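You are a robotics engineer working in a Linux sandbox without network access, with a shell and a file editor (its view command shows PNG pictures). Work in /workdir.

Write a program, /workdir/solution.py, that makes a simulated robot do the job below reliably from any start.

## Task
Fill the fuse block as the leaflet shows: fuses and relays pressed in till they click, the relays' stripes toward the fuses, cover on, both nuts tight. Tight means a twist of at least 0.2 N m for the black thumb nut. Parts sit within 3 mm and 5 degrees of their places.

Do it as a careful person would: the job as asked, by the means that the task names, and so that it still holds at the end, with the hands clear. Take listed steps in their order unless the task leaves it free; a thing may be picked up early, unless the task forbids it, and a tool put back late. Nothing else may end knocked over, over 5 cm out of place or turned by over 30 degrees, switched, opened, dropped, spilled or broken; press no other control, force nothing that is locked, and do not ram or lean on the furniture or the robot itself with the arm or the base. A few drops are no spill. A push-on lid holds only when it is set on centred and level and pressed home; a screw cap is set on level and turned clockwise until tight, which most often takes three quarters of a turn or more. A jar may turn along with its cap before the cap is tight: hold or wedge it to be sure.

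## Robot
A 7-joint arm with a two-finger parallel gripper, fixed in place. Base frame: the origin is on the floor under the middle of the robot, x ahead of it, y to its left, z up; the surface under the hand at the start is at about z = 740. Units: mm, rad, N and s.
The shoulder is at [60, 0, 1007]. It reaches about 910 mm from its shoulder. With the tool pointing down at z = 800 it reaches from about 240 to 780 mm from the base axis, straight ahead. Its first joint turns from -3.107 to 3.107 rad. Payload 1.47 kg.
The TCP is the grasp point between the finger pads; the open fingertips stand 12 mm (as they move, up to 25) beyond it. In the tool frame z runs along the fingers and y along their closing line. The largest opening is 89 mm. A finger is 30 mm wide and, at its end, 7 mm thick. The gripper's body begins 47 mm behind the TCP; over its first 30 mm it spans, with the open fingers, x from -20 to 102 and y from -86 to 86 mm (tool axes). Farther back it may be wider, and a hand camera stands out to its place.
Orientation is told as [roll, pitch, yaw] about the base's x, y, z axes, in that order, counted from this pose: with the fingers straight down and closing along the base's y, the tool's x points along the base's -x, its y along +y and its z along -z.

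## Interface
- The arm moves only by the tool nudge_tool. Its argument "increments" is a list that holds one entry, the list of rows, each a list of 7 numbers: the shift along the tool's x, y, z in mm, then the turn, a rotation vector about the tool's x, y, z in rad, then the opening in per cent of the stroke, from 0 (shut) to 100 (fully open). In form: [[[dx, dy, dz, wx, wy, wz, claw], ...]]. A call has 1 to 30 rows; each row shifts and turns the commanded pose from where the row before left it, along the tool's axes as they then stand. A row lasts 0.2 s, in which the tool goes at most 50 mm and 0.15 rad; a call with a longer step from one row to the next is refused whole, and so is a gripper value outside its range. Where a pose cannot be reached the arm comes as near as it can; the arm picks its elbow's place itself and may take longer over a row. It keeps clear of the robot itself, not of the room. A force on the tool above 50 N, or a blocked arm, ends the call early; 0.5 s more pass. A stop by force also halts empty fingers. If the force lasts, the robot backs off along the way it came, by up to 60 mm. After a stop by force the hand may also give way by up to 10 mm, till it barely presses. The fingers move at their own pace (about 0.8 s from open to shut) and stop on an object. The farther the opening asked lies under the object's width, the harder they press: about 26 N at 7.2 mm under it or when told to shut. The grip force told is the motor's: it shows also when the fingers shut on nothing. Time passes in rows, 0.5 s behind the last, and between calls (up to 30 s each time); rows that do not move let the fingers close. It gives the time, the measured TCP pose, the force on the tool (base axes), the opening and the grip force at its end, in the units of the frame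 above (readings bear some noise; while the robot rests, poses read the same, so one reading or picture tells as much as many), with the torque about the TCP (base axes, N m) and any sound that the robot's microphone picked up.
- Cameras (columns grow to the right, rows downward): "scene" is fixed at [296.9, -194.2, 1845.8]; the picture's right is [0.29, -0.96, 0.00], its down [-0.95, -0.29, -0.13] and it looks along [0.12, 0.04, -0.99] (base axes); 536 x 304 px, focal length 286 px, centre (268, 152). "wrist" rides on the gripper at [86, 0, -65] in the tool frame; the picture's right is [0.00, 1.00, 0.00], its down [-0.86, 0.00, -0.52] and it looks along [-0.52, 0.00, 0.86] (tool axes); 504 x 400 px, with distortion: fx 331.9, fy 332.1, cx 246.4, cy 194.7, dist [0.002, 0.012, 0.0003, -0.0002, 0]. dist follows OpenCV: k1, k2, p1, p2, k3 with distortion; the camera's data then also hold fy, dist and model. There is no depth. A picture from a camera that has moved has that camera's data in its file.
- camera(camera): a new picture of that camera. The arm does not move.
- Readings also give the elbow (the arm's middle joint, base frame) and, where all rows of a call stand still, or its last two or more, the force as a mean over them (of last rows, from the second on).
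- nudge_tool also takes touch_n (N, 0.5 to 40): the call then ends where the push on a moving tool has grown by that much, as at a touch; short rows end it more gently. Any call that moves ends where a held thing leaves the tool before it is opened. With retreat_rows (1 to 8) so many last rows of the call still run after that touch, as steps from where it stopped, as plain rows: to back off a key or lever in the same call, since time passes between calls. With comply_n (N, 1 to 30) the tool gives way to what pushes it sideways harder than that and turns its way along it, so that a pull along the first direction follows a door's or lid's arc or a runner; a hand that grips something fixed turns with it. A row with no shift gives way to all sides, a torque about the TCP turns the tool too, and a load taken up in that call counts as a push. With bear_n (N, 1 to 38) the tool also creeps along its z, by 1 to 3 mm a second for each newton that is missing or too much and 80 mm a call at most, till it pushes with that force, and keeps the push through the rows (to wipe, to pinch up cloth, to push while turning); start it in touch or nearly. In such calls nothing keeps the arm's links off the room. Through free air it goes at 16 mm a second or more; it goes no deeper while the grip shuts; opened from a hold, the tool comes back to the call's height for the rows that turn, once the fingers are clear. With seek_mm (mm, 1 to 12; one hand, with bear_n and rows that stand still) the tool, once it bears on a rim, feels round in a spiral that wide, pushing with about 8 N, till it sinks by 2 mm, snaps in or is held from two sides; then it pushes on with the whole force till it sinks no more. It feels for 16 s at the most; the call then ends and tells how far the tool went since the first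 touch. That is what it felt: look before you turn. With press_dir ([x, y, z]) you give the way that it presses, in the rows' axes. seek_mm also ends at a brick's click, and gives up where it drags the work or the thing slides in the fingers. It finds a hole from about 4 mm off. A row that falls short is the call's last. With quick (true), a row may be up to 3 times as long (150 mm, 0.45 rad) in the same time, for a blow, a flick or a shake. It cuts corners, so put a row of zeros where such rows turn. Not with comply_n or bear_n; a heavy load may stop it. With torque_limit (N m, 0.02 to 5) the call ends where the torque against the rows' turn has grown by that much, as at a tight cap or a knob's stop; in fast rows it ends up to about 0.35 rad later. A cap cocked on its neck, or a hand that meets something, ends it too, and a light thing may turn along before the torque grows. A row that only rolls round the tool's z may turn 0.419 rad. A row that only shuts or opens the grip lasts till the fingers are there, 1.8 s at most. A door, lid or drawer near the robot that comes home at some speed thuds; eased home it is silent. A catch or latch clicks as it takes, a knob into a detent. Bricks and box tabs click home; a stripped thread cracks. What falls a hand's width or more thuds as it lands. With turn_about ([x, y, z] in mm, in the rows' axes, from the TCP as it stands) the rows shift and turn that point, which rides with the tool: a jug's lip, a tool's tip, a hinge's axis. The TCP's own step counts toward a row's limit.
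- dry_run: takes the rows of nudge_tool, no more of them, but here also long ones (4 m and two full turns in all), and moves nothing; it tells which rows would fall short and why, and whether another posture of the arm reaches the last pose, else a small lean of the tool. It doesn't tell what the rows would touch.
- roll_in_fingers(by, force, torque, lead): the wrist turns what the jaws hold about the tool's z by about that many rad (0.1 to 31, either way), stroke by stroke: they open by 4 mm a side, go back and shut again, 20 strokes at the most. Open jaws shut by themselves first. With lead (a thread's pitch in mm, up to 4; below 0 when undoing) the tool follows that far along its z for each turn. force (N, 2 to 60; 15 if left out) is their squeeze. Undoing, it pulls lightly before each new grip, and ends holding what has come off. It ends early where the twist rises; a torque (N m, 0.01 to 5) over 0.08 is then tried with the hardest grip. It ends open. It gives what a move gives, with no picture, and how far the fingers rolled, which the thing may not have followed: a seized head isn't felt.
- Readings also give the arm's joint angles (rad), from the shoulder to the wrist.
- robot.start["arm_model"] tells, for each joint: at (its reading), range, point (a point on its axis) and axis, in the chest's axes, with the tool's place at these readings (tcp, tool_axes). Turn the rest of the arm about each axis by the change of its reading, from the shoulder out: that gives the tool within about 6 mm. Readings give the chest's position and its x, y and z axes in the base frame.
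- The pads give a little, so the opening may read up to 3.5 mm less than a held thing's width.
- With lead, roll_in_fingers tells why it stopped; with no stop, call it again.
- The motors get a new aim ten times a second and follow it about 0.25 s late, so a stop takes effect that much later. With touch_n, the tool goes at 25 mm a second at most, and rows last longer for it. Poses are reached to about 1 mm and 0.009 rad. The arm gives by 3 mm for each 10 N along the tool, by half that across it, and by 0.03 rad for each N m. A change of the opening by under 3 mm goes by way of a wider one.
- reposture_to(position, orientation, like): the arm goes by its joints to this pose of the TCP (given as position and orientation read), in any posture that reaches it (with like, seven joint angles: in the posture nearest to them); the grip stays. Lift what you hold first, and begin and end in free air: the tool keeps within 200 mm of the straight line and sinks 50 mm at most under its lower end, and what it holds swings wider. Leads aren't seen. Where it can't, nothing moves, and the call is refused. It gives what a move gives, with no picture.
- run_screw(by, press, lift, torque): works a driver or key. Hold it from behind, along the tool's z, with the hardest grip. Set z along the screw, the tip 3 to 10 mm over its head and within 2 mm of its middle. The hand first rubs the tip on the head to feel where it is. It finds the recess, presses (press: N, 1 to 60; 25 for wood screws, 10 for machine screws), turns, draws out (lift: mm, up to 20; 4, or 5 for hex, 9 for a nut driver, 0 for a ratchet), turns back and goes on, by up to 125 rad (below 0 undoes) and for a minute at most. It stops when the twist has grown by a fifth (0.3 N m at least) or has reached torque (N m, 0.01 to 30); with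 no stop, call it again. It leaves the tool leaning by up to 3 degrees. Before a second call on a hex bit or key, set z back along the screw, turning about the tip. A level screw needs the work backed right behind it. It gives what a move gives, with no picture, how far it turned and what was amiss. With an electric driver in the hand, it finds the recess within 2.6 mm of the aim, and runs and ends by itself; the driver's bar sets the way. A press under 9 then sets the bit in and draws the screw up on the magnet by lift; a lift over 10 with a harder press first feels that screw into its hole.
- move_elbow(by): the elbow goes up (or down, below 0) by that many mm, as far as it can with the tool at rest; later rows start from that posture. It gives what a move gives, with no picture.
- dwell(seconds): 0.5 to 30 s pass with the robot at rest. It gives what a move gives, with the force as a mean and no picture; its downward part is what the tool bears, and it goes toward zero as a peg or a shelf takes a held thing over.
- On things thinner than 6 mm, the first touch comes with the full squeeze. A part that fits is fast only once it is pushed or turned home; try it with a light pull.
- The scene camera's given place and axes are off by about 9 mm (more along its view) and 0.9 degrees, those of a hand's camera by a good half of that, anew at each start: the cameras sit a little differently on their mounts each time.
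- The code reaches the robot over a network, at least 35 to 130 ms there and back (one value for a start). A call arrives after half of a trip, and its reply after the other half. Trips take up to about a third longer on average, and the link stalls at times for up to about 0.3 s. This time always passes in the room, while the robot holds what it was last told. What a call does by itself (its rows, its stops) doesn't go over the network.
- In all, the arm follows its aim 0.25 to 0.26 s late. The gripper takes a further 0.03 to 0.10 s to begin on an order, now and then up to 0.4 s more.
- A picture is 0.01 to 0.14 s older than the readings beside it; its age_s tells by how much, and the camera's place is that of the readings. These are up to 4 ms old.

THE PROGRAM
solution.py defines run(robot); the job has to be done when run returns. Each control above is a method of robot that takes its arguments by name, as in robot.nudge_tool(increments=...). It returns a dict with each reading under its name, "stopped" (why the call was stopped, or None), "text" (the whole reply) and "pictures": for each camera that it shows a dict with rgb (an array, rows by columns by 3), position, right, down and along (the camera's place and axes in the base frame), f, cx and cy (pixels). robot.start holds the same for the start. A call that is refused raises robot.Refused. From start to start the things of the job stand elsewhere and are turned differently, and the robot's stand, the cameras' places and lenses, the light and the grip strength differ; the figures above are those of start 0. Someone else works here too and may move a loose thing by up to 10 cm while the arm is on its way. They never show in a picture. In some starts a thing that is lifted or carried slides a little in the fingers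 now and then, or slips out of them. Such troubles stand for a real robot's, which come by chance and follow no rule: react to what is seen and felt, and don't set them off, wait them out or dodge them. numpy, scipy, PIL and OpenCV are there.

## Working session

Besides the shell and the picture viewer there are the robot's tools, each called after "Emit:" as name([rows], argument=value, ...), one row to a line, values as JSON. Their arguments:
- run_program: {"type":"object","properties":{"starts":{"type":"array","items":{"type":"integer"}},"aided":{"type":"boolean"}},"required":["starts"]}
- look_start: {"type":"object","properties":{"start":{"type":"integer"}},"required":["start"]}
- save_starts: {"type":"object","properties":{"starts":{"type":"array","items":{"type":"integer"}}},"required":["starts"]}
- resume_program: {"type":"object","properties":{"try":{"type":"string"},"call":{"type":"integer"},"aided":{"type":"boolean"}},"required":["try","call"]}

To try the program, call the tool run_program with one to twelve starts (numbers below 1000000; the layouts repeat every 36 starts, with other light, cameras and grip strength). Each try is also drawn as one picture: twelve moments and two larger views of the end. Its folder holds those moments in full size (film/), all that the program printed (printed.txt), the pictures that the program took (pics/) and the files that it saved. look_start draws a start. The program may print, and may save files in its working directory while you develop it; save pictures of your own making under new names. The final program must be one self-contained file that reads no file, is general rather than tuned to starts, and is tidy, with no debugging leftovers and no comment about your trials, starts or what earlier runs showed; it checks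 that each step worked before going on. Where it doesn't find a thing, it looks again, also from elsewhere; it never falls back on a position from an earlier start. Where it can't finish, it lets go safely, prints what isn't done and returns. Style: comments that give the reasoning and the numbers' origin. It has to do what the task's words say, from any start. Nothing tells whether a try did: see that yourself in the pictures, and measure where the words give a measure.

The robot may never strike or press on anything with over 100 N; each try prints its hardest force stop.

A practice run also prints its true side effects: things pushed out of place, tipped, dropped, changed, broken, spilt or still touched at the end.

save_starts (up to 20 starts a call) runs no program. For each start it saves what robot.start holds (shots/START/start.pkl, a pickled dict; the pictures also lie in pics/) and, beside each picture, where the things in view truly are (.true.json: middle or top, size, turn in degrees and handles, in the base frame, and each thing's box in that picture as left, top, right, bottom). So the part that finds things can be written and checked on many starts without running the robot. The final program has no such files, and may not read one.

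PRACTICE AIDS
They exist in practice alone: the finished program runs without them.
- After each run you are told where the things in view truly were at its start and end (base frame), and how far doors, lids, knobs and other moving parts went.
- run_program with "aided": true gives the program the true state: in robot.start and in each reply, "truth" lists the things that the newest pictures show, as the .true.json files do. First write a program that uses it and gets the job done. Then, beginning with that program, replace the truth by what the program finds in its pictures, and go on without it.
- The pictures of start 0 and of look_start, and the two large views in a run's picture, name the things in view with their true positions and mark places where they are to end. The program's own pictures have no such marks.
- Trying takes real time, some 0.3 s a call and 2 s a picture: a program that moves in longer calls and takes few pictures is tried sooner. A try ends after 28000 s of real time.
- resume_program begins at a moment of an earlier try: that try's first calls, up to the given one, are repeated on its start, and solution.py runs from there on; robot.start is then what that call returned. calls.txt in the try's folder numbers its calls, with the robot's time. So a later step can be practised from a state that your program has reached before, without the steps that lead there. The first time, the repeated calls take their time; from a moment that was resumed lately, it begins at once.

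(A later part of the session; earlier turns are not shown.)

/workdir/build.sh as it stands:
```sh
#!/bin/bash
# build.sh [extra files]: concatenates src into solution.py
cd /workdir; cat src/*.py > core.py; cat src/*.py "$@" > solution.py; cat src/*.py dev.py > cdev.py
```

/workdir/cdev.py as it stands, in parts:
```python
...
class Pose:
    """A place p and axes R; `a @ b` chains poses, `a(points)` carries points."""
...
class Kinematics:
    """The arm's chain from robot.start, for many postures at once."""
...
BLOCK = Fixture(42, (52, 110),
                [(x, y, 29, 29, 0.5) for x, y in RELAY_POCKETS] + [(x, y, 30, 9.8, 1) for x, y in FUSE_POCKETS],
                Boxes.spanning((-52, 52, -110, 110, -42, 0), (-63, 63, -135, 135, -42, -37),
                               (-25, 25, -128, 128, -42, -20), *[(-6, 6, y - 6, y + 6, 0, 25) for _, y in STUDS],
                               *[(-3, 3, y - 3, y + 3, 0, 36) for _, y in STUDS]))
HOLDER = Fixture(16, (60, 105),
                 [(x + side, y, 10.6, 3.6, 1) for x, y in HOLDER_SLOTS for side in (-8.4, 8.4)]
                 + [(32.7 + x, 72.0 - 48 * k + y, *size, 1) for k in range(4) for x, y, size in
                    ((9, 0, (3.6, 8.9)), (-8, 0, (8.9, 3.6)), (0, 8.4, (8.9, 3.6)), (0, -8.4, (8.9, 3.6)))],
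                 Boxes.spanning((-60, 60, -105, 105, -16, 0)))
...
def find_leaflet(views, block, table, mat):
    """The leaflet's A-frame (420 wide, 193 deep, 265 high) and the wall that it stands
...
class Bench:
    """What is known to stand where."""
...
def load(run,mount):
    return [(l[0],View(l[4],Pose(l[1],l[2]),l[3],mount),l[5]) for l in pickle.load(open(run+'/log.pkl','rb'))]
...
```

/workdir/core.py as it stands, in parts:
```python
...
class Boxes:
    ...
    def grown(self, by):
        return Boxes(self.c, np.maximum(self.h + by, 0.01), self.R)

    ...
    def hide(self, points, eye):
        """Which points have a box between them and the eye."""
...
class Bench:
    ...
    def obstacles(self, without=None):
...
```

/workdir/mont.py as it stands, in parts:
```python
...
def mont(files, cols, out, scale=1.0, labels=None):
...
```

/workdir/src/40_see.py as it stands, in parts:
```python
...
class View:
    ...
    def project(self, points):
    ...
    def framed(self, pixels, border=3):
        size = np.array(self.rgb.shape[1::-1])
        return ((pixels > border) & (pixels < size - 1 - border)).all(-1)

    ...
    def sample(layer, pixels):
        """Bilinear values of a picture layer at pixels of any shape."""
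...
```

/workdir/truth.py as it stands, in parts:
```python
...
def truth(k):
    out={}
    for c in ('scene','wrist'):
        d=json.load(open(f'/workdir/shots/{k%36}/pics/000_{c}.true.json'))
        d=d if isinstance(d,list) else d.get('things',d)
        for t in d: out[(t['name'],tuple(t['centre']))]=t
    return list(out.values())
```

```bash
cd /workdir && cat src/30_shapes.py src/40_see.py
```

```text
# ---------------------------------------------------------------- the things (sizes measured in rectified pictures)

class Shape:
    """A part: a body with rounded edges about the origin, metal legs along -z."""

    def __init__(self, name, half, rounding, legs):
        self.name, self.half, self.rounding = name, np.array(half), rounding
        self.body = Boxes([(0, 0, 0)], [half])
        self.legs = legs
        self.boxes = self.body + legs
        self.foot = -self.boxes.corners()[..., 2].min()  # from the body's middle to the legs' ends


FUSE = Shape("fuse", (14.55, 4.4, 11.0), 0.2,
             Boxes.spanning((4.1, 12.25, -0.5, 0.5, -22.6, -11), (-12.25, -4.1, -0.5, 0.5, -22.6, -11)))
RELAY = Shape("relay", (14, 14, 14.2), 1.0,
              Boxes.spanning((8.2, 9.8, -3.15, 3.15, -26.6, -14), (-11.2, -4.9, -0.8, 0.8, -26.6, -14),
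                             (-3.15, 3.15, 7.6, 9.2, -26.6, -14), (-3.15, 3.15, -9.2, -7.6, -26.6, -14)))
HANDLE = Shape("handle", (25, 6, 9), 1.0, Boxes())


class Fixture:
    """Something screwed to the bench, known by the dark openings in its top face.
    Its origin is the middle of that face, with x toward the relays' row."""

    def __init__(self, height, half, openings, boxes):
        self.height, self.half, self.boxes = height, half, boxes
        self.openings = np.array(openings, float)  # rows of x, y, width, length, darkness

    def template(self, cell):
        x, y = np.meshgrid(*[np.arange(-(h // cell), h // cell + 1) * cell for h in self.half], indexing="ij")
        template = np.zeros(x.shape)
        for cx, cy, width, length, darkness in self.openings:
            template -= (darkness * np.clip((width / 2 - abs(x - cx)) / cell + 0.5, 0, 1)
                         * np.clip((length / 2 - abs(y - cy)) / cell + 0.5, 0, 1))
        return cv2.GaussianBlur(template.astype(np.float32), (0, 0), 0.6)

    def rims(self):
        """Points on the openings' rims, their tangents and the directions into the openings."""
        out = []
        for cx, cy, width, length, _ in self.openings:
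            for along, across, long, wide in ((EX, EY, width, length), (EY, EX, length, width)):
                ticks = np.linspace(-1, 1, int(long / 6) + 1) * (long / 2 - 2) if long > 6 else [0]
                out += [np.r_[np.array([cx, cy, 0]) + t * along + s * wide / 2 * across, along, -s * across]
                        for t in ticks for s in (-1, 1)]
        return np.split(np.array(out), 3, axis=1)


RELAY_POCKETS = [(27.0, 63.0 - 42 * k) for k in range(4)]  # K1 to K4
FUSE_POCKETS = [(-27.0, 70.0 - 20 * k) for k in range(8)]  # F1 to F8
STUDS = [(0.0, 96.0), (0.0, -96.0)]
HOLDER_SLOTS = [(-32.35, 84.0 - 24 * k) for k in range(8)]

BLOCK = Fixture(42, (52, 110),
                [(x, y, 29, 29, 0.5) for x, y in RELAY_POCKETS] + [(x, y, 30, 9.8, 1) for x, y in FUSE_POCKETS],
                Boxes.spanning((-52, 52, -110, 110, -42, 0), (-63, 63, -135, 135, -42, -37),
                               (-25, 25, -128, 128, -42, -20), *[(-6, 6, y - 6, y + 6, 0, 25) for _, y in STUDS],
                               *[(-3, 3, y - 3, y + 3, 0, 36) for _, y in STUDS]))
HOLDER = Fixture(16, (60, 105),
                 [(x + side, y, 10.6, 3.6, 1) for x, y in HOLDER_SLOTS for side in (-8.4, 8.4)]
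                 + [(32.7 + x, 72.0 - 48 * k + y, *size, 1) for k in range(4) for x, y, size in
                    ((9, 0, (3.6, 8.9)), (-8, 0, (8.9, 3.6)), (0, 8.4, (8.9, 3.6)), (0, -8.4, (8.9, 3.6)))],
                 Boxes.spanning((-60, 60, -105, 105, -16, 0)))


# ---------------------------------------------------------------- pictures

class View:
    """A picture of the hand camera with the pose it was taken from."""

    def __init__(self, picture, tool, gap, mount):
        self.rgb = picture["rgb"]
        self.image = self.rgb.astype(np.float32)
        self.light = np.log(self.image.mean(2) + 12)
        logs = np.log(self.image + 12)
        self.tint = logs[..., ::2] - logs[..., 1:2]  # red and blue against green: shade hardly alters them
        axes = np.transpose([picture["right"], picture["down"], picture["along"]])
        self.told = Pose(picture["position"], Rotation.from_matrix(axes).as_matrix())
        self.focal = np.array([picture["f"], picture.get("fy", picture["f"])])
        self.centre = np.array([picture["cx"], picture["cy"]])
        self.dist = np.array(picture.get("dist", np.zeros(5)), float)
        self.tool, self.gap = tool, gap
        self.fingers = finger_boxes(gap).at(tool)
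        self.remount(mount)

    def remount(self, mount):
        """mount: the camera's true pose in the frame that the robot tells."""
        self.camera = self.told @ mount
        self.eye = self.camera.p

    def clear(self):
        """1 where neither the picture's border nor a finger is in the way."""
        layer = 1 - self.cover(self.fingers.grown(1.5))
        layer[[0, 1, -2, -1]] = layer[:, [0, 1, -2, -1]] = 0
        return layer

    def project(self, points):
        v = (points - self.eye) @ self.camera.R
        depth = np.maximum(v[..., 2], 1.0)
        x, y = np.clip(v[..., 0] / depth, -3, 3), np.clip(v[..., 1] / depth, -3, 3)
        k1, k2, p1, p2, k3 = self.dist
        r = x * x + y * y
        gain = 1 + r * (k1 + r * (k2 + r * k3))
        return np.stack([x * gain + 2 * p1 * x * y + p2 * (r + 2 * x * x),
                         y * gain + 2 * p2 * x * y + p1 * (r + 2 * y * y)], -1) * self.focal + self.centre

    def on_plane(self, pixels, z):
        """Where the rays through these pixels meet the level z."""
        K = np.array([[self.focal[0], 0, self.centre[0]], [0, self.focal[1], self.centre[1]], [0, 0, 1]])
        xy = cv2.undistortPoints(np.array(pixels, float).reshape(-1, 1, 2), K, self.dist)[:, 0]
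        rays = np.c_[xy, np.ones(len(xy))] @ self.camera.R.T
        return self.eye + rays * ((z - self.eye[2]) / np.minimum(rays[:, 2], -1e-3))[:, None]

    def from_above(self, layer, frame, half, cell=1.0):
        """The layer as laid on the plane of `frame`, rows along its x and columns along
        its y, and which of those cells the picture shows."""
        x, y = np.meshgrid(*[np.arange(-(h // cell), h // cell + 1) * cell for h in half], indexing="ij")
        pixels = self.project(frame(np.stack([x, y, 0 * x], -1)))
        return self.sample(layer, pixels), self.sample(self.clear, pixels) > 0.99

    def cover(self, boxes):
        """A layer that is 1 where the boxes appear."""
        layer = np.zeros(self.rgb.shape[:2], np.float32)
        for corners in boxes.corners():
            if ((corners - self.eye) @ self.camera.R[:, 2]).min() > 20:
                hull = cv2.convexHull(np.rint(8 * self.project(corners)).astype(np.int32))
                cv2.fillConvexPoly(layer, hull, 1.0, cv2.LINE_8, 3)
        return layer

    def framed(self, pixels, border=3):
        size = np.array(self.rgb.shape[1::-1])
        return ((pixels > border) & (pixels < size - 1 - border)).all(-1)

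    @staticmethod
    def sample(layer, pixels):
        """Bilinear values of a picture layer at pixels of any shape."""
        flat_pixels = pixels.reshape(-1, 2).astype(np.float32)
        count = len(flat_pixels)
        padded = np.zeros((count // 1000 + 1, 1000, 2), np.float32)  # remap takes no long rows
        padded.reshape(-1, 2)[:count] = flat_pixels
        values = cv2.remap(layer, padded, None, cv2.INTER_LINEAR, borderMode=cv2.BORDER_REPLICATE)
        return values.reshape((-1,) + layer.shape[2:])[:count].reshape(pixels.shape[:-1] + layer.shape[2:])

    def find_edges(self, points, tangents, outward, reach, layer=None):
        """Looks up to `reach` pixels to either side of model edges for the picture's
        own. With a layer, for the place where that falls going outward; else for the
        sharpest change of colour. Returns edge pixels, their normals and strengths."""
        at = self.project(points)
        along = unit(self.project(points + 0.5 * tangents) - at)
        normal = along[:, ::-1] * (1, -1)
        normal *= np.where(((self.project(points + 0.5 * outward) - at) * normal).sum(1) < 0, -1, 1)[:, None]
        steps = np.arange(-reach - 1.5, reach + 1.6, 0.5)
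        line = at[:, None] + steps[:, None] * normal[:, None]
        profile = sum(self.sample(self.image if layer is None else layer, line + s * along[:, None])
                      for s in (-1.2, 0, 1.2)) / 3
        slope = profile[:, :-4] - profile[:, 4:]
        slope = np.linalg.norm(slope, axis=2) if layer is None else np.maximum(slope, 0)
        steps = steps[2:-2]
        peak = (slope[:, 1:-1] >= slope[:, :-2]) & (slope[:, 1:-1] > slope[:, 2:])
        liking = slope[:, 1:-1] * peak * np.exp(-0.7 * (steps[1:-1] / reach) ** 2)
        k, rows = liking.argmax(1) + 1, np.arange(len(at))
        a, b, c = slope[rows, k - 1], slope[rows, k], slope[rows, k + 1]
        offset = steps[k] + 0.25 * np.clip((a - c) / np.minimum(a - 2 * b + c, -1e-6), -1, 1)
        return at + offset[:, None] * normal, normal, b * (liking.max(1) > 0) * self.framed(at)


def correlation(patch, template):
    """Normalised correlation; the floor under the spread keeps blank areas from matching."""
    even = np.full(template.shape, 1 / template.size, np.float32)
    mean, square, product = (cv2.matchTemplate(a, b, cv2.TM_CCORR) for a, b in (
        (patch, even), (patch ** 2, even), (patch, even * (template - template.mean()) / template.std())))
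    return product / np.sqrt(np.abs(square - mean ** 2) + 0.02 ** 2)


def match(patch, template, frame, cell, turns, halves=False):
    """Where a template fits best in a patch from View.from_above: (correlation, pose).
    With `halves` the worse half counts, so that one row of openings alone is no match."""
    patch, template = (patch - np.median(patch)).astype(np.float32), template.astype(np.float32)
    middle, half = (np.array(patch.shape) - 1) / 2, np.array(template.shape) // 2
    found = []
    for turn in turns:
        warp = cv2.getRotationMatrix2D(middle[::-1].tolist(), -np.degrees(turn), 1)
        turned = cv2.warpAffine(patch, warp, patch.shape[::-1], borderMode=cv2.BORDER_REPLICATE)
        if halves:
            cut = half[0]
            score = np.minimum(correlation(turned[:-cut - 1], template[:cut]), correlation(turned[cut:], template[cut:]))
        else:
            score = correlation(turned, template)
        at = np.unravel_index(score.argmax(), score.shape)
        found.append((score[at], frame @ flat(0, 0, 0, turn) @ Pose((*((at + half - middle) * cell), 0))))
    return max(found, key=lambda entry: entry[0])


def box_outline(half, rounding, eye, spacing=2.5):
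    """Points on the edges of a rounded box about the origin, as seen from `eye`:
    places, tangents, outward directions, and which lie on the silhouette."""
    out = []
    for axis in range(3):
        u, v = (axis + 1) % 3, (axis + 2) % 3
        length = half[axis] - rounding - 0.8
        if length < 1:
            continue
        ticks = np.linspace(-length, length, int(2 * length / spacing) + 2)
        for su, sv in itertools.product((-1, 1), repeat=2):
            nu, nv, tangent = su * np.eye(3)[u], sv * np.eye(3)[v], np.eye(3)[axis]
            core = nu * (half[u] - rounding) + nv * (half[v] - rounding)
            sight = unit((eye - core) * (1 - tangent))
            facing = (sight @ nu > 0, sight @ nv > 0)
            if not any(facing):
                continue
            rim = not all(facing)
            if not rim and min(sight @ nu, sight @ nv) < 0.2:
                continue  # too near the silhouette to be told from it
            outward = np.cross(tangent, sight) if rim else unit(nu + nv)
            outward = outward * np.sign(outward @ (nu + nv))
            out += [np.r_[core + rounding * outward + t * tangent, tangent, outward, rim] for t in ticks]
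    out = np.array(out).reshape(-1, 10)
    return out[:, :3], out[:, 3:6], out[:, 6:9], out[:, 9] > 0
```

```bash
cd /workdir && cat src/50_fix.py src/60_move.py src/80_job.py
```

```text
# ---------------------------------------------------------------- finding the block and the holder

def match_fixture(fixture, view, frame, reach, turns, cell):
    patch, seen = view.from_above(view.light, frame, np.add(reach, fixture.half), cell)
    if seen.mean() < 0.1:
        return 0.0, frame
    patch = np.where(seen, patch, np.median(patch[seen]))
    # Opening wipes out the white lettering, closing then fills the openings in:
    # the difference keeps them alone, free of grain and shade.
    letters, widest = (np.ones((2 * int(size / cell / 2) + 1,) * 2, np.uint8)
                       for size in (6, fixture.openings[:, 2:4].min(1).max() + 8))
    face = cv2.morphologyEx(cv2.morphologyEx(patch, cv2.MORPH_OPEN, letters), cv2.MORPH_CLOSE, widest)
    return match(np.clip(patch - face, -0.8, 0), fixture.template(cell), frame, cell, turns, halves=True)


def search_fixture(fixture, view, table):
    """Looks for a fixture anywhere in an overview, turned any way."""
    z = table + fixture.height
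    frame = Pose(view.on_plane([view.centre], z)[0])
    _, pose = match_fixture(fixture, view, frame, 420 - np.array(fixture.half), np.radians(np.arange(0, 360, 3)), 2.5)
    return match_fixture(fixture, view, pose, 30, np.radians(np.arange(-3, 3.1, 0.5)), 1.5)


def calibrate(views, poses):
    """Solves for the camera's seat on the hand together with the fixtures' poses: with
    the wrong seat, views from different sides disagree. Returns the seat, the poses,
    the table's height and the median miss in pixels."""
    fixtures = list(poses)

    def unpack(x):
        mount = Pose(x[:3], rot(x[3:6] / 300))
        for view in views:
            view.remount(mount)
        return mount, {f: flat(*(poses[f].p + [*x[7 + 3 * k:9 + 3 * k], x[6]]),
                               bearing(poses[f].R[:, 0]) + x[9 + 3 * k] / 100) for k, f in enumerate(fixtures)}

    def misses(x, marks):
        placed = unpack(x)[1]
        return np.concatenate([((view.project(placed[f](points)) - pixels) * normals).sum(1)
                               for view, f, points, pixels, normals in marks] + [x / 20])

    x = np.zeros(7 + 3 * len(fixtures))
    for reach in (None, 2.5, 1.5):  # first the whole pattern, then each rim by itself
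        marks = []
        for (f, pose), view in itertools.product(unpack(x)[1].items(), views):
            points, tangents, inward = f.rims()
            shown = view.sample(view.clear, view.project(pose(points))) > 0.99
            if reach is None and shown.mean() > 0.7:
                score, matched = match_fixture(f, view, pose, 18, np.radians(np.arange(-3, 3.1, 0.5)), 1.0)
                if score > 0.45:
                    some = points[shown][::8]
                    marks += [(view, f, some, view.project(matched(some)), way) for way in np.eye(2)]
            elif reach and shown.any():
                pixels, normals, strength = view.find_edges(pose(points), tangents @ pose.R.T, inward @ pose.R.T,
                                                            reach, view.image.mean(2))
                good = shown & (strength > 10)
                marks.append((view, f, points[good], pixels[good], normals[good]))
        fit = least_squares(misses, x, args=(marks,), loss="cauchy", f_scale=0.5 if reach else 2.0)
        x = fit.x
    mount, placed = unpack(x)
    return mount, placed, placed[BLOCK].p[2] - BLOCK.height, np.median(np.abs(fit.fun))


def mat_tint(views, block, table):
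    """The mat's colour: it is most of what lies round the block."""
    patches = [view.from_above(view.tint, Pose([*block.p[:2], table]), (300, 300), 6) for view in views]
    return np.median(np.concatenate([patch[seen] for patch, seen in patches]), 0)


def find_leaflet(views, block, table, mat):
    """The leaflet's A-frame (420 wide, 193 deep, 265 high) and the wall that it stands
    before, as boxes. It is found by its front foot: bright card with mat on three sides."""
    frame = Pose([*block((200, 0, 0))[:2], table], block.R)
    total, count = 0.0, 0.0
    for view in views:
        card = np.clip(2 * np.linalg.norm(view.tint - mat, axis=2) / np.linalg.norm(mat) - 0.5, 0, 1)
        patch, seen = view.from_above((card * (view.light > np.median(view.light))).astype(np.float32), frame, (220, 520), 2)
        total, count = total + patch * seen, count + seen
    template = np.zeros((25, 241), np.float32)
    template[12:, 15:-15] = 1
    score, foot = match(total / np.maximum(count, 1), template, frame, 2, np.radians(np.arange(-30, 31)))
    slope = np.arctan2(193 / 2, 265)
    card = Boxes([(50, 0, 132)], [(4, 213, 142)], rot(slope * EY)[None])
    return score, (card + Boxes.spanning((96, 200, -213, 213, 0, 268), (230, 330, -900, 900, 0, 1200))).at(foot)


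# ---------------------------------------------------------------- moving about and looking

class Bench:
    """What is known to stand where."""

    def __init__(self, shoulder):
        self.table = 740.0  # from the robot's description; calibrate() corrects it
        self.mount = Pose()
        self.fixtures = {}
        self.things = []
        x, y, z = shoulder
        self.column = Boxes.spanning((x - 65, x + 65, y - 65, y + 65, 0, z + 60))
        # Until the leaflet is found, anything as tall as it may stand anywhere.
        self.furniture = Boxes.spanning((-2000, 2000, -2000, 2000, 0, self.table + 270))

    def obstacles(self, without=None):
        boxes = self.column + self.furniture
        for fixture, pose in self.fixtures.items():
            boxes = boxes + fixture.boxes.at(pose)
        for thing in self.things:
            if thing is not without:
                boxes = boxes + thing.shape.boxes.at(thing.pose)
        return boxes

    def relief(self, margin, middle, reach, cell, without=None):
        return Relief(self.obstacles(without).grown(margin), self.table + margin, middle, reach, cell)


class Pilot:
    """Takes the hand through free air, and to places to look from."""

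    MARGIN = 12  # mm; the arm's model is good to 6
    LIFTS = (0, 20, 45, 75, 110, 160, 220)

    def __init__(self, arm, bench):
        self.arm, self.bench, self.kin = arm, bench, arm.kin

    def links_clear(self, q):
        floor = Boxes.spanning((-2000, 2000, -2000, 2000, 0, self.bench.table))
        return self.kin.link_clearance(q, self.bench.obstacles() + floor) > 5

    def go(self, target, load=Boxes(), posture=None):
        """Straight up, across by the joints and straight down, no higher than need be,
        so that a part that slips out falls only a little. load: in the tool frame."""
        arm, kin = self.arm, self.kin
        relief = self.bench.relief(self.MARGIN, kin.shoulder, 1100, 4)
        points = np.concatenate([hand_points(round(arm.gap), 14), load.skin(10)])
        if posture is None:
            posture = kin.solve([target])[0][0]

        def above(pose, q):
            postures, miss = kin.refine([pose.shifted(h * EZ) for h in self.LIFTS], [q] * len(self.LIFTS))
            free = relief.clears(points, *kin.forward(postures)[:2])
            return [(h, q) for h, q, ok in zip(self.LIFTS, postures, free & (miss < 1)) if ok]

        def passable(route):
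            q = np.concatenate([np.linspace(a, b, int(np.abs(b - a).max() / 0.06) + 2) for a, b in zip(route, route[1:])])
            return relief.clears(points, *kin.forward(q)[:2]).all() and self.links_clear(q).all()

        def perch(q):  # drawn in and high, on the bearing of q
            return np.array([bearing(kin.pose(q).p - kin.shoulder), -0.4, 0, 1.9, 0, 1.4, q[6]])

        ends = sorted(itertools.product(above(arm.pose, arm.q), above(target, posture)),
                      key=lambda pair: max(pair[0][0], pair[1][0]) + 0.3 * (pair[0][0] + pair[1][0]))
        routes = [(up, down, [a, b]) for (up, a), (down, b) in ends]
        routes += [(up, down, [a, perch(a), perch(b), b]) for (up, a), (down, b) in ends[::-1][:6]]
        for up, down, route in routes:
            if passable(route):
                break
        else:
            raise Trouble("no free way there")
        if up:
            arm.move(arm.pose.shifted(up * EZ), rest=0)
        for a, b in zip(route, route[1:]):
            # Short legs keep the robot's own path close to the one that was checked.
            legs = int(np.max(np.abs(b - a) / (1.0, 0.8, 1.0, 0.8, 1.3, 1.0, 2.2))) + 1
            for q in np.linspace(a, b, legs + 1)[1:]:
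                arm.swing(q)
        if down and not arm.move(target, pace=25, rest=0):
            raise Trouble("the hand was held up on its way down")

    def picture(self):
        self.arm.move(rest=2)  # the picture is older than the readings: stand still for it
        picture = self.arm.robot.camera(camera="wrist")["pictures"]["wrist"]
        return View(picture, self.arm.pose, self.arm.gap, self.bench.mount)

    def look(self, point, distance, slant, earlier=(), spin=0.0):
        """A picture with `point` in its middle, from about `slant` off the vertical and from
        another side than the earlier ones; `spin` also asks for another turn of the camera."""
        outward = bearing(point - self.kin.shoulder)
        cameras, costs = [], []
        for lean, count in ((0, 1), (0.3, 6), (0.55, 8), (0.8, 8)):
            for side, turn in itertools.product(np.arange(count) * 2 * np.pi / count, np.arange(-3, 4) * 0.7):
                along = -np.cos(lean) * EZ + np.sin(lean) * heading(outward + side)
                right = unit(np.cross(along, heading(outward + turn)))
                cameras.append(Pose(point - distance * along, np.transpose([right, np.cross(along, right), along])))
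                costs.append(4 * abs(lean - slant) + 0.3 * abs(turn))
        tools = [camera @ CAMERA.inv() for camera in cameras]
        relief = self.bench.relief(self.MARGIN + 8, point, 700, 4)
        free = np.flatnonzero(relief.clears(hand_points(round(self.arm.gap), 14), *stacked(tools)))
        if not len(free):
            raise Trouble("nowhere to look from")
        q, cost = self.kin.solve([tools[k] for k in free])
        cost += np.where(self.links_clear(q), 0, np.inf) + 0.25 * np.abs(q - self.arm.q).max(1)
        near = point + np.array([(10, 0, 0), (-10, 0, 0), (0, 10, 0), (0, -10, 0)])
        screens = self.bench.obstacles()
        screens = screens[screens.distances(point[None])[:, 0] > 4]
        for row, k in enumerate(free):
            cost[row] += costs[k] + 3 * screens.near(point, 150).hide(near, cameras[k].p).mean()
            for view in earlier:
                apart = np.linalg.norm(unit(view.eye - point) + cameras[k].R[:, 2])
                cost[row] += 3 * np.exp(-(apart / 0.5) ** 2) + spin * np.exp(-view.camera.angle_to(cameras[k]) ** 2)
        for row in np.argsort(cost)[:4]:
            if np.isfinite(cost[row]):
                try:
                    self.go(tools[free[row]], posture=q[row])
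                    return self.picture()
                except Trouble:
                    continue
        raise Trouble("nowhere to look from")


# ---------------------------------------------------------------- the job

class Job:
    def __init__(self, robot):
        self.arm = Arm(robot)
        self.bench = Bench(self.arm.kin.shoulder)
        self.pilot = Pilot(self.arm, self.bench)

    def overview(self, way, lean):
        """A picture from high above the bench, on a bearing from the shoulder."""
        tool = Pose(self.arm.kin.shoulder + 390 * heading(way) + 140 * EZ,
                    rot((way + np.pi) * EZ) @ rot(lean * EY) @ TOOL_DOWN)
        self.pilot.go(tool)
        return self.pilot.picture()

    def find_fixtures(self):
        """Finds the block, the holder and the leaflet, and calibrates the camera on them."""
        bench, views = self.bench, []
        found = {BLOCK: (0, None), HOLDER: (0, None)}

        def search(way, lean):
            views.append(self.overview(way, lean))
            for fixture in found:
                found[fixture] = max(found[fixture], search_fixture(fixture, views[-1], bench.table), key=lambda e: e[0])

        # A whole pattern correlates by 0.65 or more, anything else by 0.5 at most.
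        sweep = [(way, lean) for lean in (0.75, 1.0, 0.5) for way in (-0.2, 0.5, -0.9, 1.2, -1.5)]
        while sweep and found[BLOCK][0] < 0.55:
            search(*sweep.pop(0))
        if found[BLOCK][0] < 0.45:
            raise Trouble("the fuse block was not found")
        way = bearing(found[BLOCK][1].p - self.arm.kin.shoulder)
        for side in (0.35, -0.35):
            search(way + side, 0.95)
        while sweep and found[HOLDER][0] < 0.62:
            search(*sweep.pop(0))
        if found[HOLDER][0] < 0.45:
            raise Trouble("the parts holder was not found")
        bench.fixtures = {fixture: pose for fixture, (_, pose) in found.items()}
        bench.mat = mat_tint(views, bench.fixtures[BLOCK], bench.table)
        score, bench.furniture = find_leaflet(views, bench.fixtures[BLOCK], bench.table, bench.mat)
        # Loose things are not mapped yet: keep above the tallest of them.
        leaflet = bench.furniture
        bench.furniture = leaflet + Boxes.spanning((-2000, 2000, -2000, 2000, 0, bench.table + 55))
        close = []
        for fixture, pose in bench.fixtures.items():
            own = []
            for distance, slant in ((260, 0.55), (230, 0.55), (260, 0.8), (230, 0.55), (260, 0.3)):
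                own.append(self.pilot.look(pose.p + EZ, distance, slant, own, spin=2.5))
            close += own
        bench.mount, bench.fixtures, bench.table, miss = calibrate(close, bench.fixtures)
        print("calibrated", score, bench.mount.p, rotvec(bench.mount.R) * 1000, bench.table, miss)
        for view in views:
            view.remount(bench.mount)
        self.first_views = views + close
        self.leaflet = leaflet

    def survey(self):
        block, views = self.bench.fixtures[BLOCK], []
        for x, ys in ((-170, (-440, -220, 0, 220, 400)), (90, (400, 220, 0, -220, -440))):
            for y in ys:
                try:
                    views.append(self.pilot.look(block((x, y, -BLOCK.height + 5)), 340, 0.0))
                except Trouble as trouble:
                    print(trouble)
        return views
```

```bash
cd /workdir && cat dev.py exp.py fake.py truth.py mont.py; nproc; free -g
```

```text
# ---- development helpers (not part of the final program)
import pickle, time
np.set_printoptions(suppress=True,precision=2,linewidth=200)
def down(yaw,pitch=0,roll=0): return rot(EZ*yaw)@rot([0,pitch,0])@rot([roll,0,0])@TOOL_DOWN
STD=('t','position','orientation','wrist_force','moment','finger_gap','finger_force','joint angles','text','pictures','truth','elbow','chest position','chest axes',"joints allow a turn about the tool's z of",'arm_model','mean force')
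def fb(a,tag=''):
    d=a.reply; x={k:str(v)[:130] for k,v in d.items() if k not in STD and v is not None and not k.startswith('stopped in')}
    print(tag,a.pose.p,'e',a.pose.p-a.aim.p,'F',a.force,'M',d['moment'],'g',d['finger_gap'],d['finger_force'],x or '')
LOG=[]
def snap(a,name,mount):
    d=a.robot.camera(camera='wrist'); P=d['pictures']['wrist']
    LOG.append((name,a.pose.p,a.pose.R,a.gap,P,d.get('truth'))); return View(P,a.pose,a.gap,mount)
def save(): pickle.dump(LOG,open('log.pkl','wb'))
def load(run,mount):
    return [(l[0],View(l[4],Pose(l[1],l[2]),l[3],mount),l[5]) for l in pickle.load(open(run+'/log.pkl','rb'))]
M0=Pose([0.293,-3.239,2.481],rot(np.array([-6.632,-2.175,0.744])/1000))
def hop(a,pose):
    q,c=a.kin.solve([pose]); assert np.isfinite(c[0]),'unreachable'
    n=int(np.abs(q[0]-a.q).max()/1.5)+1; q0=a.q.copy()
    for k in range(1,n+1): a.swing(q0+(q[0]-q0)*k/n)
    if np.abs(a.q-q[0]).max()>.1: print('posture differs',q[0],a.q)
def eye_pose(target,dist,R): return Pose(np.array(target)-R@(dist*CAMERA_ALONG+CAMERA.p),R)
def truth_pose(t):
    y=np.radians(t['yaw']); c=np.array(t['centre'])
    if 'fuse' in t['name']:
        z=heading(y); R=np.transpose([np.cross(EZ,z),EZ,z]); return FUSE,Pose(c+z*6.35,R)
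    if t['tilt']<10: return RELAY,flat(c[0],c[1],766.6,y+np.pi/2)
    z=heading(y-np.pi/2); return RELAY,Pose(c+z*6.3,np.transpose([np.cross(EZ,z),EZ,z]))
def draw(v,shape,pose,s=5,half=60,col=(0,0,255)):
    c=v.project(pose.p).astype(int); M=np.array([[s,0,-s*(c[0]-half)],[0,s,-s*(c[1]-half)]],float)
    im=cv2.warpAffine(v.rgb[...,::-1],M,(2*half*s,2*half*s),flags=cv2.INTER_CUBIC)
    eye=pose.inv()(v.eye)
    for k in range(len(shape.boxes)):
        P,_,_,rim=box_outline(shape.boxes.h[k],shape.rounding*(k==0),eye-shape.boxes.c[k],1.5); P=P+shape.boxes.c[k]
        P=P[~shape.boxes.grown(-.6).hide(P,eye)]
        for u in v.project(pose(P)): cv2.circle(im,tuple((M@[*u,1]).round().astype(int).tolist()),1,col,-1)
    return im
def fit(sh,pose,vs,sig,reaches=(6,4,2.5,2)):
    prior=pose; sig=np.array(sig,float)
    x=np.zeros(6); sc=np.array([1,1,1,.05,.05,.05])
    mk=lambda x: prior@Pose(x[:3],rot(x[3:]*.05))
    for reach in reaches:
        obs=[]
        for v in vs:
            P,T,O,rim=box_outline(sh.half,sh.rounding,pose.inv()(v.eye),2.)
            W=pose(P); u,n,s=v.find_edges(W,T@pose.R.T,O@pose.R.T,reach)
            ok=(s>10)&~v.fingers.grown(.3).hide(W,v.eye)
            obs.append((v,P[ok],u[ok],n[ok],rim[ok]))
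        f=lambda x: np.concatenate([((v.project(mk(x)(P))-u)*n).sum(1)*np.where(r,1,.5) for v,P,u,n,r in obs]+[x/sig])
        s=least_squares(f,x,loss='soft_l1',f_scale=.4); x=s.x; pose=mk(x)
    return pose,x,np.median(np.abs(s.fun))
def look(a,p,dirs=((0,.3),(1.3,-.15),(-1.3,-.15)),dist=175,name='look'):
    vs=[]
    for yaw,pit in dirs:
        try: hop(a,eye_pose(p,dist,down(np.pi+yaw+bearing(np.array(p)-a.kin.shoulder),pit)))
        except AssertionError: continue
        a.move(rest=2); vs.append(snap(a,name,M0))
    return vs
def near_truth(robot,xy): return min(robot.start['truth'],key=lambda t:np.hypot(t['centre'][0]-xy[0],t['centre'][1]-xy[1]))
def say(a,tag): fb(a,tag); print('     ',a.reply['text'][-330:].replace('\n',' | ')) if VERB else 0
VERB=0
def corner_grasp(t,az,cam_up=True,clear=1.0):
    z=np.array([0,-np.cos(t),-np.sin(t)]); up=np.array([0,np.sin(t),-np.cos(t)])
    E=np.array([0,-4.4+clear,az])+15*up
    x=up if cam_up else -up
    return Pose(E-z*tip_length(29),np.transpose([x,np.cross(z,x),z]))
def run(robot):
    T={}
    for name in ('nudge_tool','reposture_to','camera'):
        def wrap(f,name):
            def g(**k):
                t=time.time(); r=f(**k); e=T.setdefault(name,[0,0]); e[0]+=1; e[1]+=time.time()-t; return r
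            return g
        setattr(robot,name,wrap(getattr(robot,name),name))
    old=Pilot.picture
    def picture(self):
        self.arm.move(rest=2); return snap(self.arm,'v',self.bench.mount)
    Pilot.picture=picture
    t=time.time(); j=Job(robot)
    try:
        j.find_fixtures(); j.survey()
    finally:
        save(); pickle.dump((j.bench.mount.p,j.bench.mount.R,[(p.p,p.R) for p in j.bench.fixtures.values()],j.bench.table,j.bench.mat,len(j.first_views)),open('cal.pkl','wb'))
    print(round(time.time()-t),{k:(v[0],round(v[1])) for k,v in T.items()})
# kinematic stand-in for smoke tests
import pickle, numpy as np
class Fake:
    class Refused(Exception): pass
    def __init__(s,k,m):
        s.m=m; s.start=pickle.load(open(f'/workdir/shots/{k}/start.pkl','rb')); s.kin=m.Kinematics(s.start)
        s.q=np.array(s.start['joint angles']); s.pose=s.kin.pose(s.q); s.gap=89.; s.n=0; s.pics=0; s.width=0
    def reply(s):
        m=s.m; s.n+=1
        return {'position':s.pose.p,'orientation':m.Rotation.from_matrix(s.pose.R@m.TOOL_DOWN).as_euler('xyz'),'joint angles':s.q,'finger_gap':s.gap,'finger_force':0,'wrist_force':[0,0,0],'moment':[0,0,0],'stopped':None,'text':''}
    def nudge_tool(s,increments,**o):
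        assert len(increments[0])<=30
        for r in increments[0]:
            assert np.linalg.norm(r[:3])<=50 and np.linalg.norm(r[3:6])<=.15
            s.pose=s.pose@s.m.Pose(r[:3],s.m.rot(r[3:6])); s.gap=max(s.width,r[6]*.89)
        q,e=s.kin.refine([s.pose],[s.q]); s.q=q[0]
        if e[0]>1: print('SHORT',e)
        return s.reply()
    def reposture_to(s,position,orientation,like):
        s.q=np.array(like); s.pose=s.kin.pose(s.q); return s.reply()
    def camera(s,camera):
        s.pics+=1; c=s.pose@s.m.CAMERA; P=dict(s.start['pictures']['wrist']); P.update(position=c.p,right=c.R[:,0],down=c.R[:,1],along=c.R[:,2])
        return dict(s.reply(),pictures={'wrist':P})
import json,numpy as np
def truth(k):
    out={}
    for c in ('scene','wrist'):
        d=json.load(open(f'/workdir/shots/{k%36}/pics/000_{c}.true.json'))
        d=d if isinstance(d,list) else d.get('things',d)
        for t in d: out[(t['name'],tuple(t['centre']))]=t
    return list(out.values())
import sys, cv2, numpy as np
def mont(files, cols, out, scale=1.0, labels=None):
    ims=[cv2.imread(f) if isinstance(f,str) else f for f in files]
    ims=[cv2.resize(i,None,fx=scale,fy=scale,interpolation=cv2.INTER_CUBIC if scale>1 else cv2.INTER_AREA) for i in ims]
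    h=max(i.shape[0] for i in ims); w=max(i.shape[1] for i in ims)
    rows=(len(ims)+cols-1)//cols
    M=np.zeros((rows*h,cols*w,3),np.uint8)
    for k,i in enumerate(ims):
        M[k//cols*h:k//cols*h+i.shape[0],k%cols*w:k%cols*w+i.shape[1]]=i
        if labels is not None: cv2.putText(M,str(labels[k]),(k%cols*w+3,k//cols*h+14),0,0.5,(0,255,255),1)
    cv2.imwrite(out,M)
if __name__=='__main__':
    mont(sys.argv[4:],int(sys.argv[2]),sys.argv[1],float(sys.argv[3]),[f.split('/')[-1][:-4] for f in sys.argv[4:]])
2
               total        used        free      shared  buff/cache   available
Mem:               3           0           3           0           0           3
Swap:              0           0           0
```

```bash
cd /workdir && cat > ds.py <<'EOF'
# survey datasets
import pickle, glob, numpy as np
import cdev as m
from cdev import *
RUNS={2:'runs/017_start2',**{k:f'runs/018_start{k}' for k in (0,4,7,14,15,16,26,30,34,35)}}
def dataset(k):
    run=RUNS[k]; mp,mR,fx,table,mat,n=pickle.load(open(run+'/cal.pkl','rb'))
    mount=Pose(mp,mR); L=load(run,mount)
    st=pickle.load(open(f'shots/{k}/start.pkl','rb'))
    b=Bench(Kinematics(st).shoulder); b.mount=mount; b.table=table; b.mat=mat
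    b.fixtures={BLOCK:Pose(*fx[0]),HOLDER:Pose(*fx[1])}
    views=[l[1] for l in L]
    b.furniture=find_leaflet(views[:n-10],b.fixtures[BLOCK],table,mat)[1]
    tr={}
    for l in L:
        for t in l[2] or []: tr[(t['name'],round(t['centre'][0]),round(t['centre'][1]))]=t
    return b,views,n,list(tr.values()),st
EOF
./build.sh dev.py exp.py; python -c "
from ds import *
from mont import mont
b,v,n,tr,st=dataset(30)
mont([x.rgb[...,::-1].copy() for x in v[n:]]+[x.rgb[...,::-1].copy() for x in v[n-2:n]],4,'tmp/m.png',1.0)
for t in tr: print(t)
"
```

```text
{'name': 'clear cover', 'centre': [574.0, 97.0, 763.0], 'size': [220.0, 104.0, 46.0], 'yaw': 164.0, 'tilt': 0, 'foot_top_z': [740.0, 786.0]}
{'name': 'black relay', 'centre': [728.0, -525.0, 760.0], 'size': [28.0, 28.0, 41.0], 'yaw': 124.0, 'tilt': 0, 'foot_top_z': [740.0, 781.0]}
{'name': 'blue relay', 'centre': [586.0, -367.0, 762.0], 'size': [28.0, 28.0, 41.0], 'yaw': 90.0, 'tilt': 32, 'foot_top_z': [736.0, 788.0]}
{'name': 'black relay', 'centre': [687.0, -459.0, 760.0], 'size': [28.0, 28.0, 41.0], 'yaw': -151.0, 'tilt': 0, 'foot_top_z': [740.0, 781.0]}
{'name': 'white relay', 'centre': [701.0, -307.0, 760.0], 'size': [28.0, 28.0, 41.0], 'yaw': 2.0, 'tilt': 0, 'foot_top_z': [740.0, 781.0]}
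{'name': 'green blade fuse', 'centre': [426.0, -269.0, 744.0], 'size': [9.0, 29.0, 34.0], 'yaw': 177.0, 'tilt': 90, 'foot_top_z': [740.0, 749.0]}
{'name': 'yellow blade fuse', 'centre': [541.0, -650.0, 744.0], 'size': [9.0, 29.0, 34.0], 'yaw': -111.0, 'tilt': 90, 'foot_top_z': [740.0, 749.0]}
{'name': 'red blade fuse', 'centre': [338.0, -473.0, 744.0], 'size': [9.0, 29.0, 34.0], 'yaw': 130.0, 'tilt': 90, 'foot_top_z': [740.0, 749.0]}
{'name': 'orange blade fuse', 'centre': [411.0, -413.0, 744.0], 'size': [9.0, 29.0, 34.0], 'yaw': 15.0, 'tilt': 90, 'foot_top_z': [740.0, 749.0]}
{'name': 'blue blade fuse', 'centre': [318.0, -430.0, 744.0], 'size': [9.0, 29.0, 34.0], 'yaw': -145.0, 'tilt': 90, 'foot_top_z': [740.0, 749.0]}
{'name': 'yellow blade fuse', 'centre': [687.0, -254.0, 744.0], 'size': [9.0, 29.0, 34.0], 'yaw': 37.0, 'tilt': 90, 'foot_top_z': [740.0, 749.0]}
{'name': 'orange blade fuse', 'centre': [447.0, -593.0, 744.0], 'size': [9.0, 29.0, 34.0], 'yaw': 168.0, 'tilt': 90, 'foot_top_z': [740.0, 749.0]}
{'name': 'green blade fuse', 'centre': [460.0, -354.0, 744.0], 'size': [9.0, 29.0, 34.0], 'yaw': -176.0, 'tilt': 90, 'foot_top_z': [740.0, 749.0]}
{'name': 'black thumb nut', 'centre': [483.0, -28.0, 747.0], 'size': [26.0, 26.0, 15.0], 'yaw': 82.0, 'tilt': 0, 'foot_top_z': [740.0, 755.0]}
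{'name': 'black thumb nut', 'centre': [363.0, 91.0, 747.0], 'size': [26.0, 26.0, 15.0], 'yaw': 51.0, 'tilt': 0, 'foot_top_z': [740.0, 755.0]}
{'name': 'leaflet', 'centre': [852.0, -173.0, 873.0], 'size': [420.0, 193.0, 265.0], 'yaw': -96.0, 'tilt': 0, 'foot_top_z': [740.0, 1005.0]}
{'name': 'magnifying glass', 'centre': [900.0, -640.0, 749.0], 'size': [190.0, 83.0, 18.0], 'yaw': -78.0, 'tilt': 0, 'foot_top_z': [740.0, 758.0], 'handles': [[890.0, -594.0, 749.0]]}
```

View /workdir/tmp/m.png

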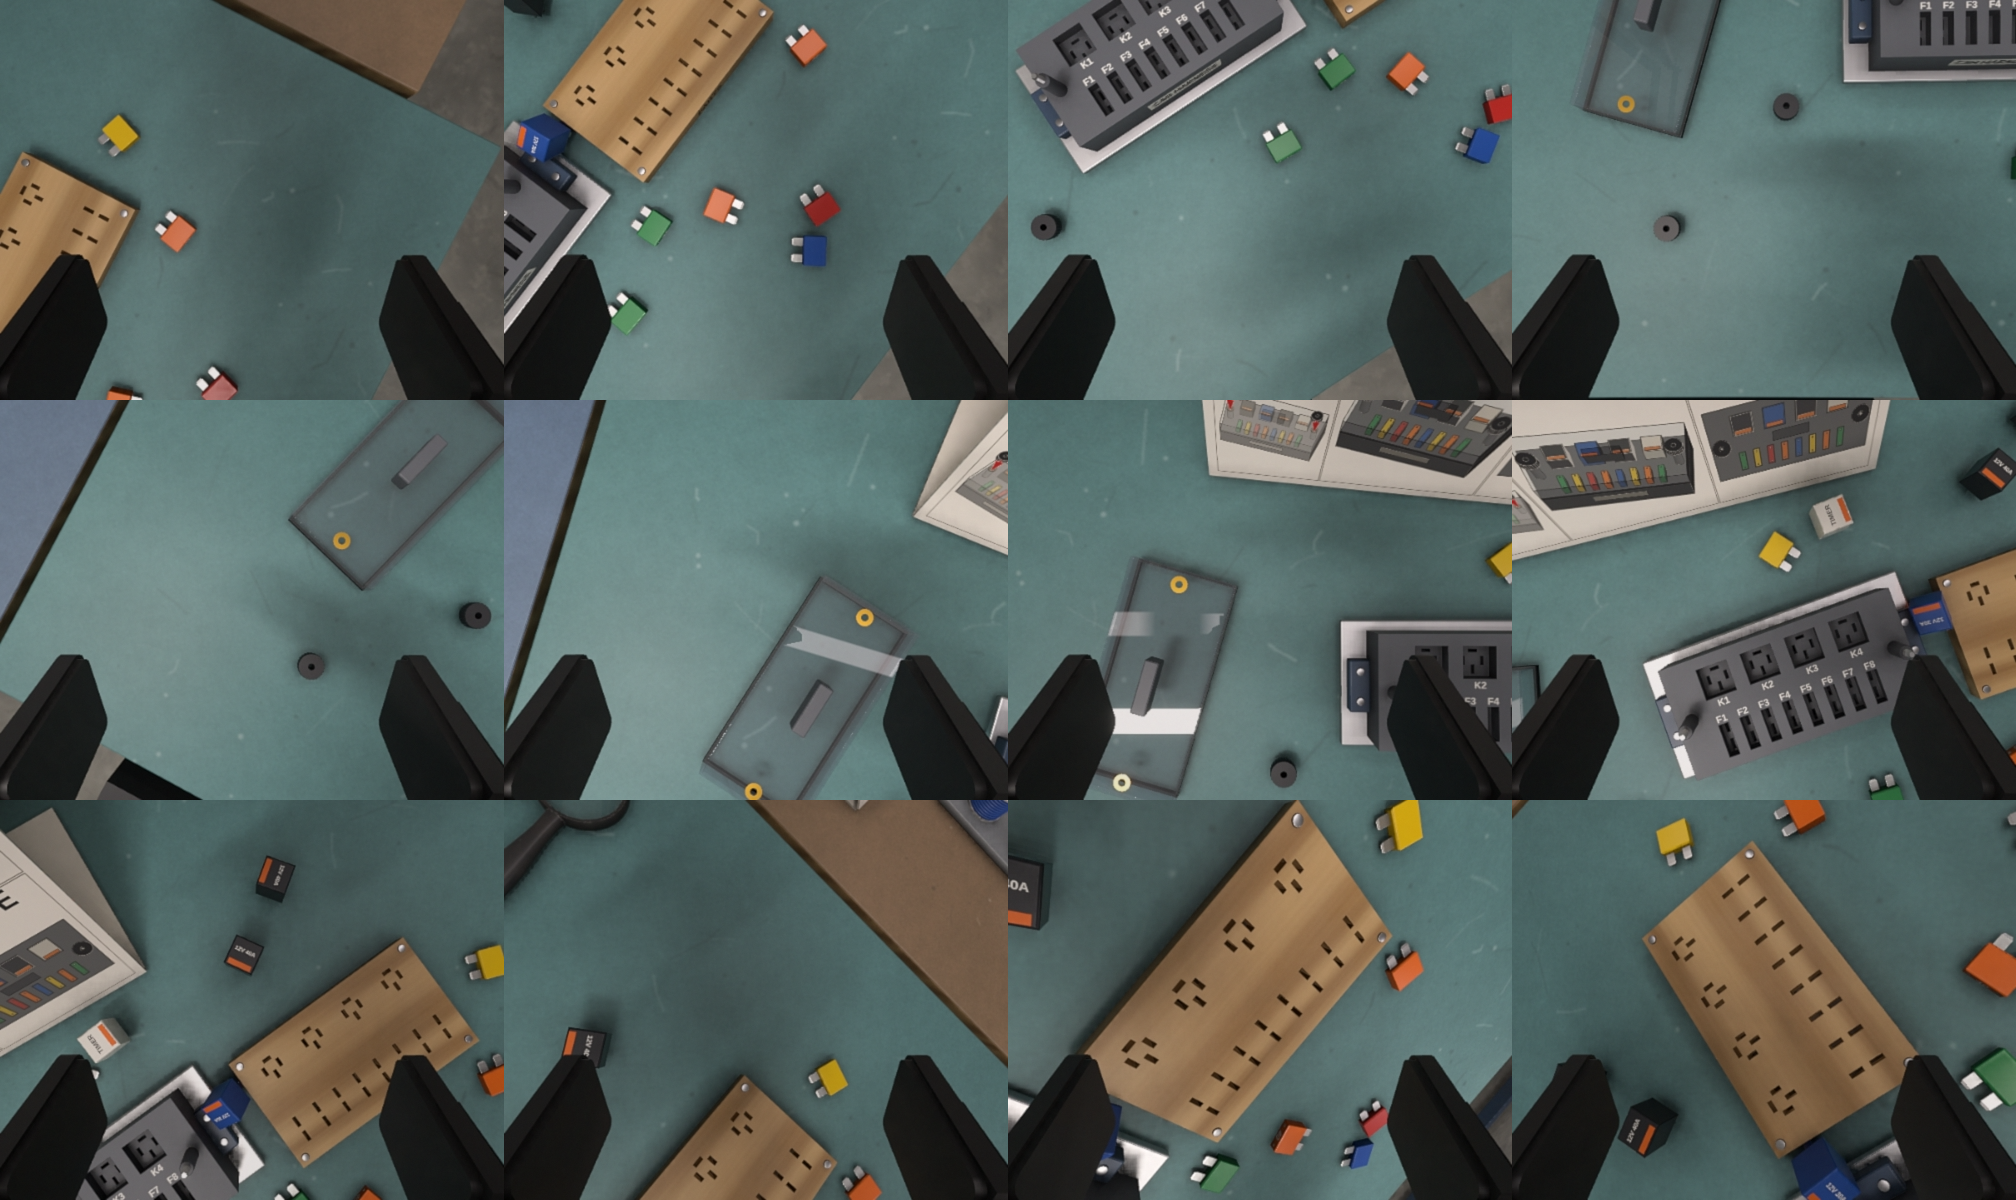

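```bash
cd /workdir && python -c "
from truth import truth
import numpy as np, collections
for k in range(36):
    T=truth(k); s=[]
    n=collections.Counter(t['name'].split()[-1] for t in T)
    for t in T:
        nm=t['name']; 
        if 'fuse' in nm and 'block' not in nm:
            if abs(t['tilt']-90)>2 or t['foot_top_z'][0]>741: s.append('%s%s t%d z%d-%d'%(nm[:2],'F',t['tilt'],*t['foot_top_z']))
        elif 'relay' in nm:
            if t['tilt']>2 or t['foot_top_z'][0]>741: s.append('%s%s t%d z%d-%d'%(nm[:3],'R',t['tilt'],*t['foot_top_z']))
        elif 'nut' in nm or 'cover' in nm:
            if t['tilt']>1 or t['foot_top_z'][0]>741: s.append(nm+str(t['tilt']))
    print(k,n['fuse'],n['relay'],n['nut'],'; '.join(s))
"
```

```text
0 8 4 2 bluR t90 z740-768; blaR t90 z740-768; orF t87 z739-758
1 8 4 2 
2 8 4 2 yeF t99 z740-761; orF t0 z745-779
3 8 4 2 yeF t87 z739-758
4 8 4 2 
5 8 4 2 grF t124 z740-766; orF t99 z740-754
6 8 4 2 
7 7 4 2 blF t68 z736-760
8 8 4 2 whiR t90 z740-768; yeF t82 z738-761
9 8 4 2 blaR t90 z740-768; whiR t90 z740-768
10 8 4 2 
11 8 4 2 blaR t90 z740-768; whiR t90 z740-768
12 8 4 2 
13 8 4 2 blaR t90 z740-768
14 8 4 2 whiR t90 z740-768; reF t68 z735-762; orF t98 z740-753
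15 8 4 2 blaR t76 z737-779; grF t95 z740-759
16 8 4 2 blF t103 z740-762
17 8 4 2 
18 8 4 2 
19 8 4 2 blaR t90 z740-768
20 8 4 2 
21 8 4 2 orF t75 z737-760
22 8 4 2 bluR t90 z740-768; grF t78 z738-764
23 8 4 2 
24 8 4 2 bluR t90 z740-768; blaR t90 z740-768
25 8 4 2 
26 8 4 2 yeF t90 z748-757
27 8 4 2 
28 8 4 2 orF t90 z748-757
29 8 4 2 
30 8 4 2 bluR t32 z736-788
31 8 4 2 
32 8 4 2 
33 8 4 2 
34 8 4 2 blaR t0 z748-789
35 8 4 2 whiR t90 z740-768; orF t90 z748-757
```

```bash
cd /workdir && python -c "
from ds import *
from mont import mont
ims=[];lab=[]
for k in RUNS:
    b,v,n,tr,st=dataset(k)
    for t in tr:
        nm=t['name']
        odd=('fuse' in nm and (abs(t['tilt']-90)>2 or t['foot_top_z'][0]>741)) or ('relay' in nm and (t['tilt']>2 or t['foot_top_z'][0]>741))
        if not odd: continue
        c=np.array(t['centre']); best=[]
        for x in v:
            u=x.project(c)
            if x.framed(u,25) and x.sample(x.clear,u[None])[0]>.9 and not b.obstacles().grown(-1).hide(c[None]+[0,0,3],x.eye)[0]: best.append((np.linalg.norm(x.eye-c),id(x),x,u))
        if not best: print('unseen',k,t); continue
        best.sort(); d,_,x,u=best[0]; s=d/332*200/110
        M=np.array([[s,0,100-s*u[0]],[0,s,100-s*u[1]]])
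        ims.append(cv2.warpAffine(x.rgb[...,::-1],M,(200,200),flags=cv2.INTER_CUBIC)); lab.append('%d %s t%d n%d'%(k,nm[:3],t['tilt'],len(best)))
mont(ims,8,'tmp/m.png',1.0,lab)
"
```

```text
(no output)
```

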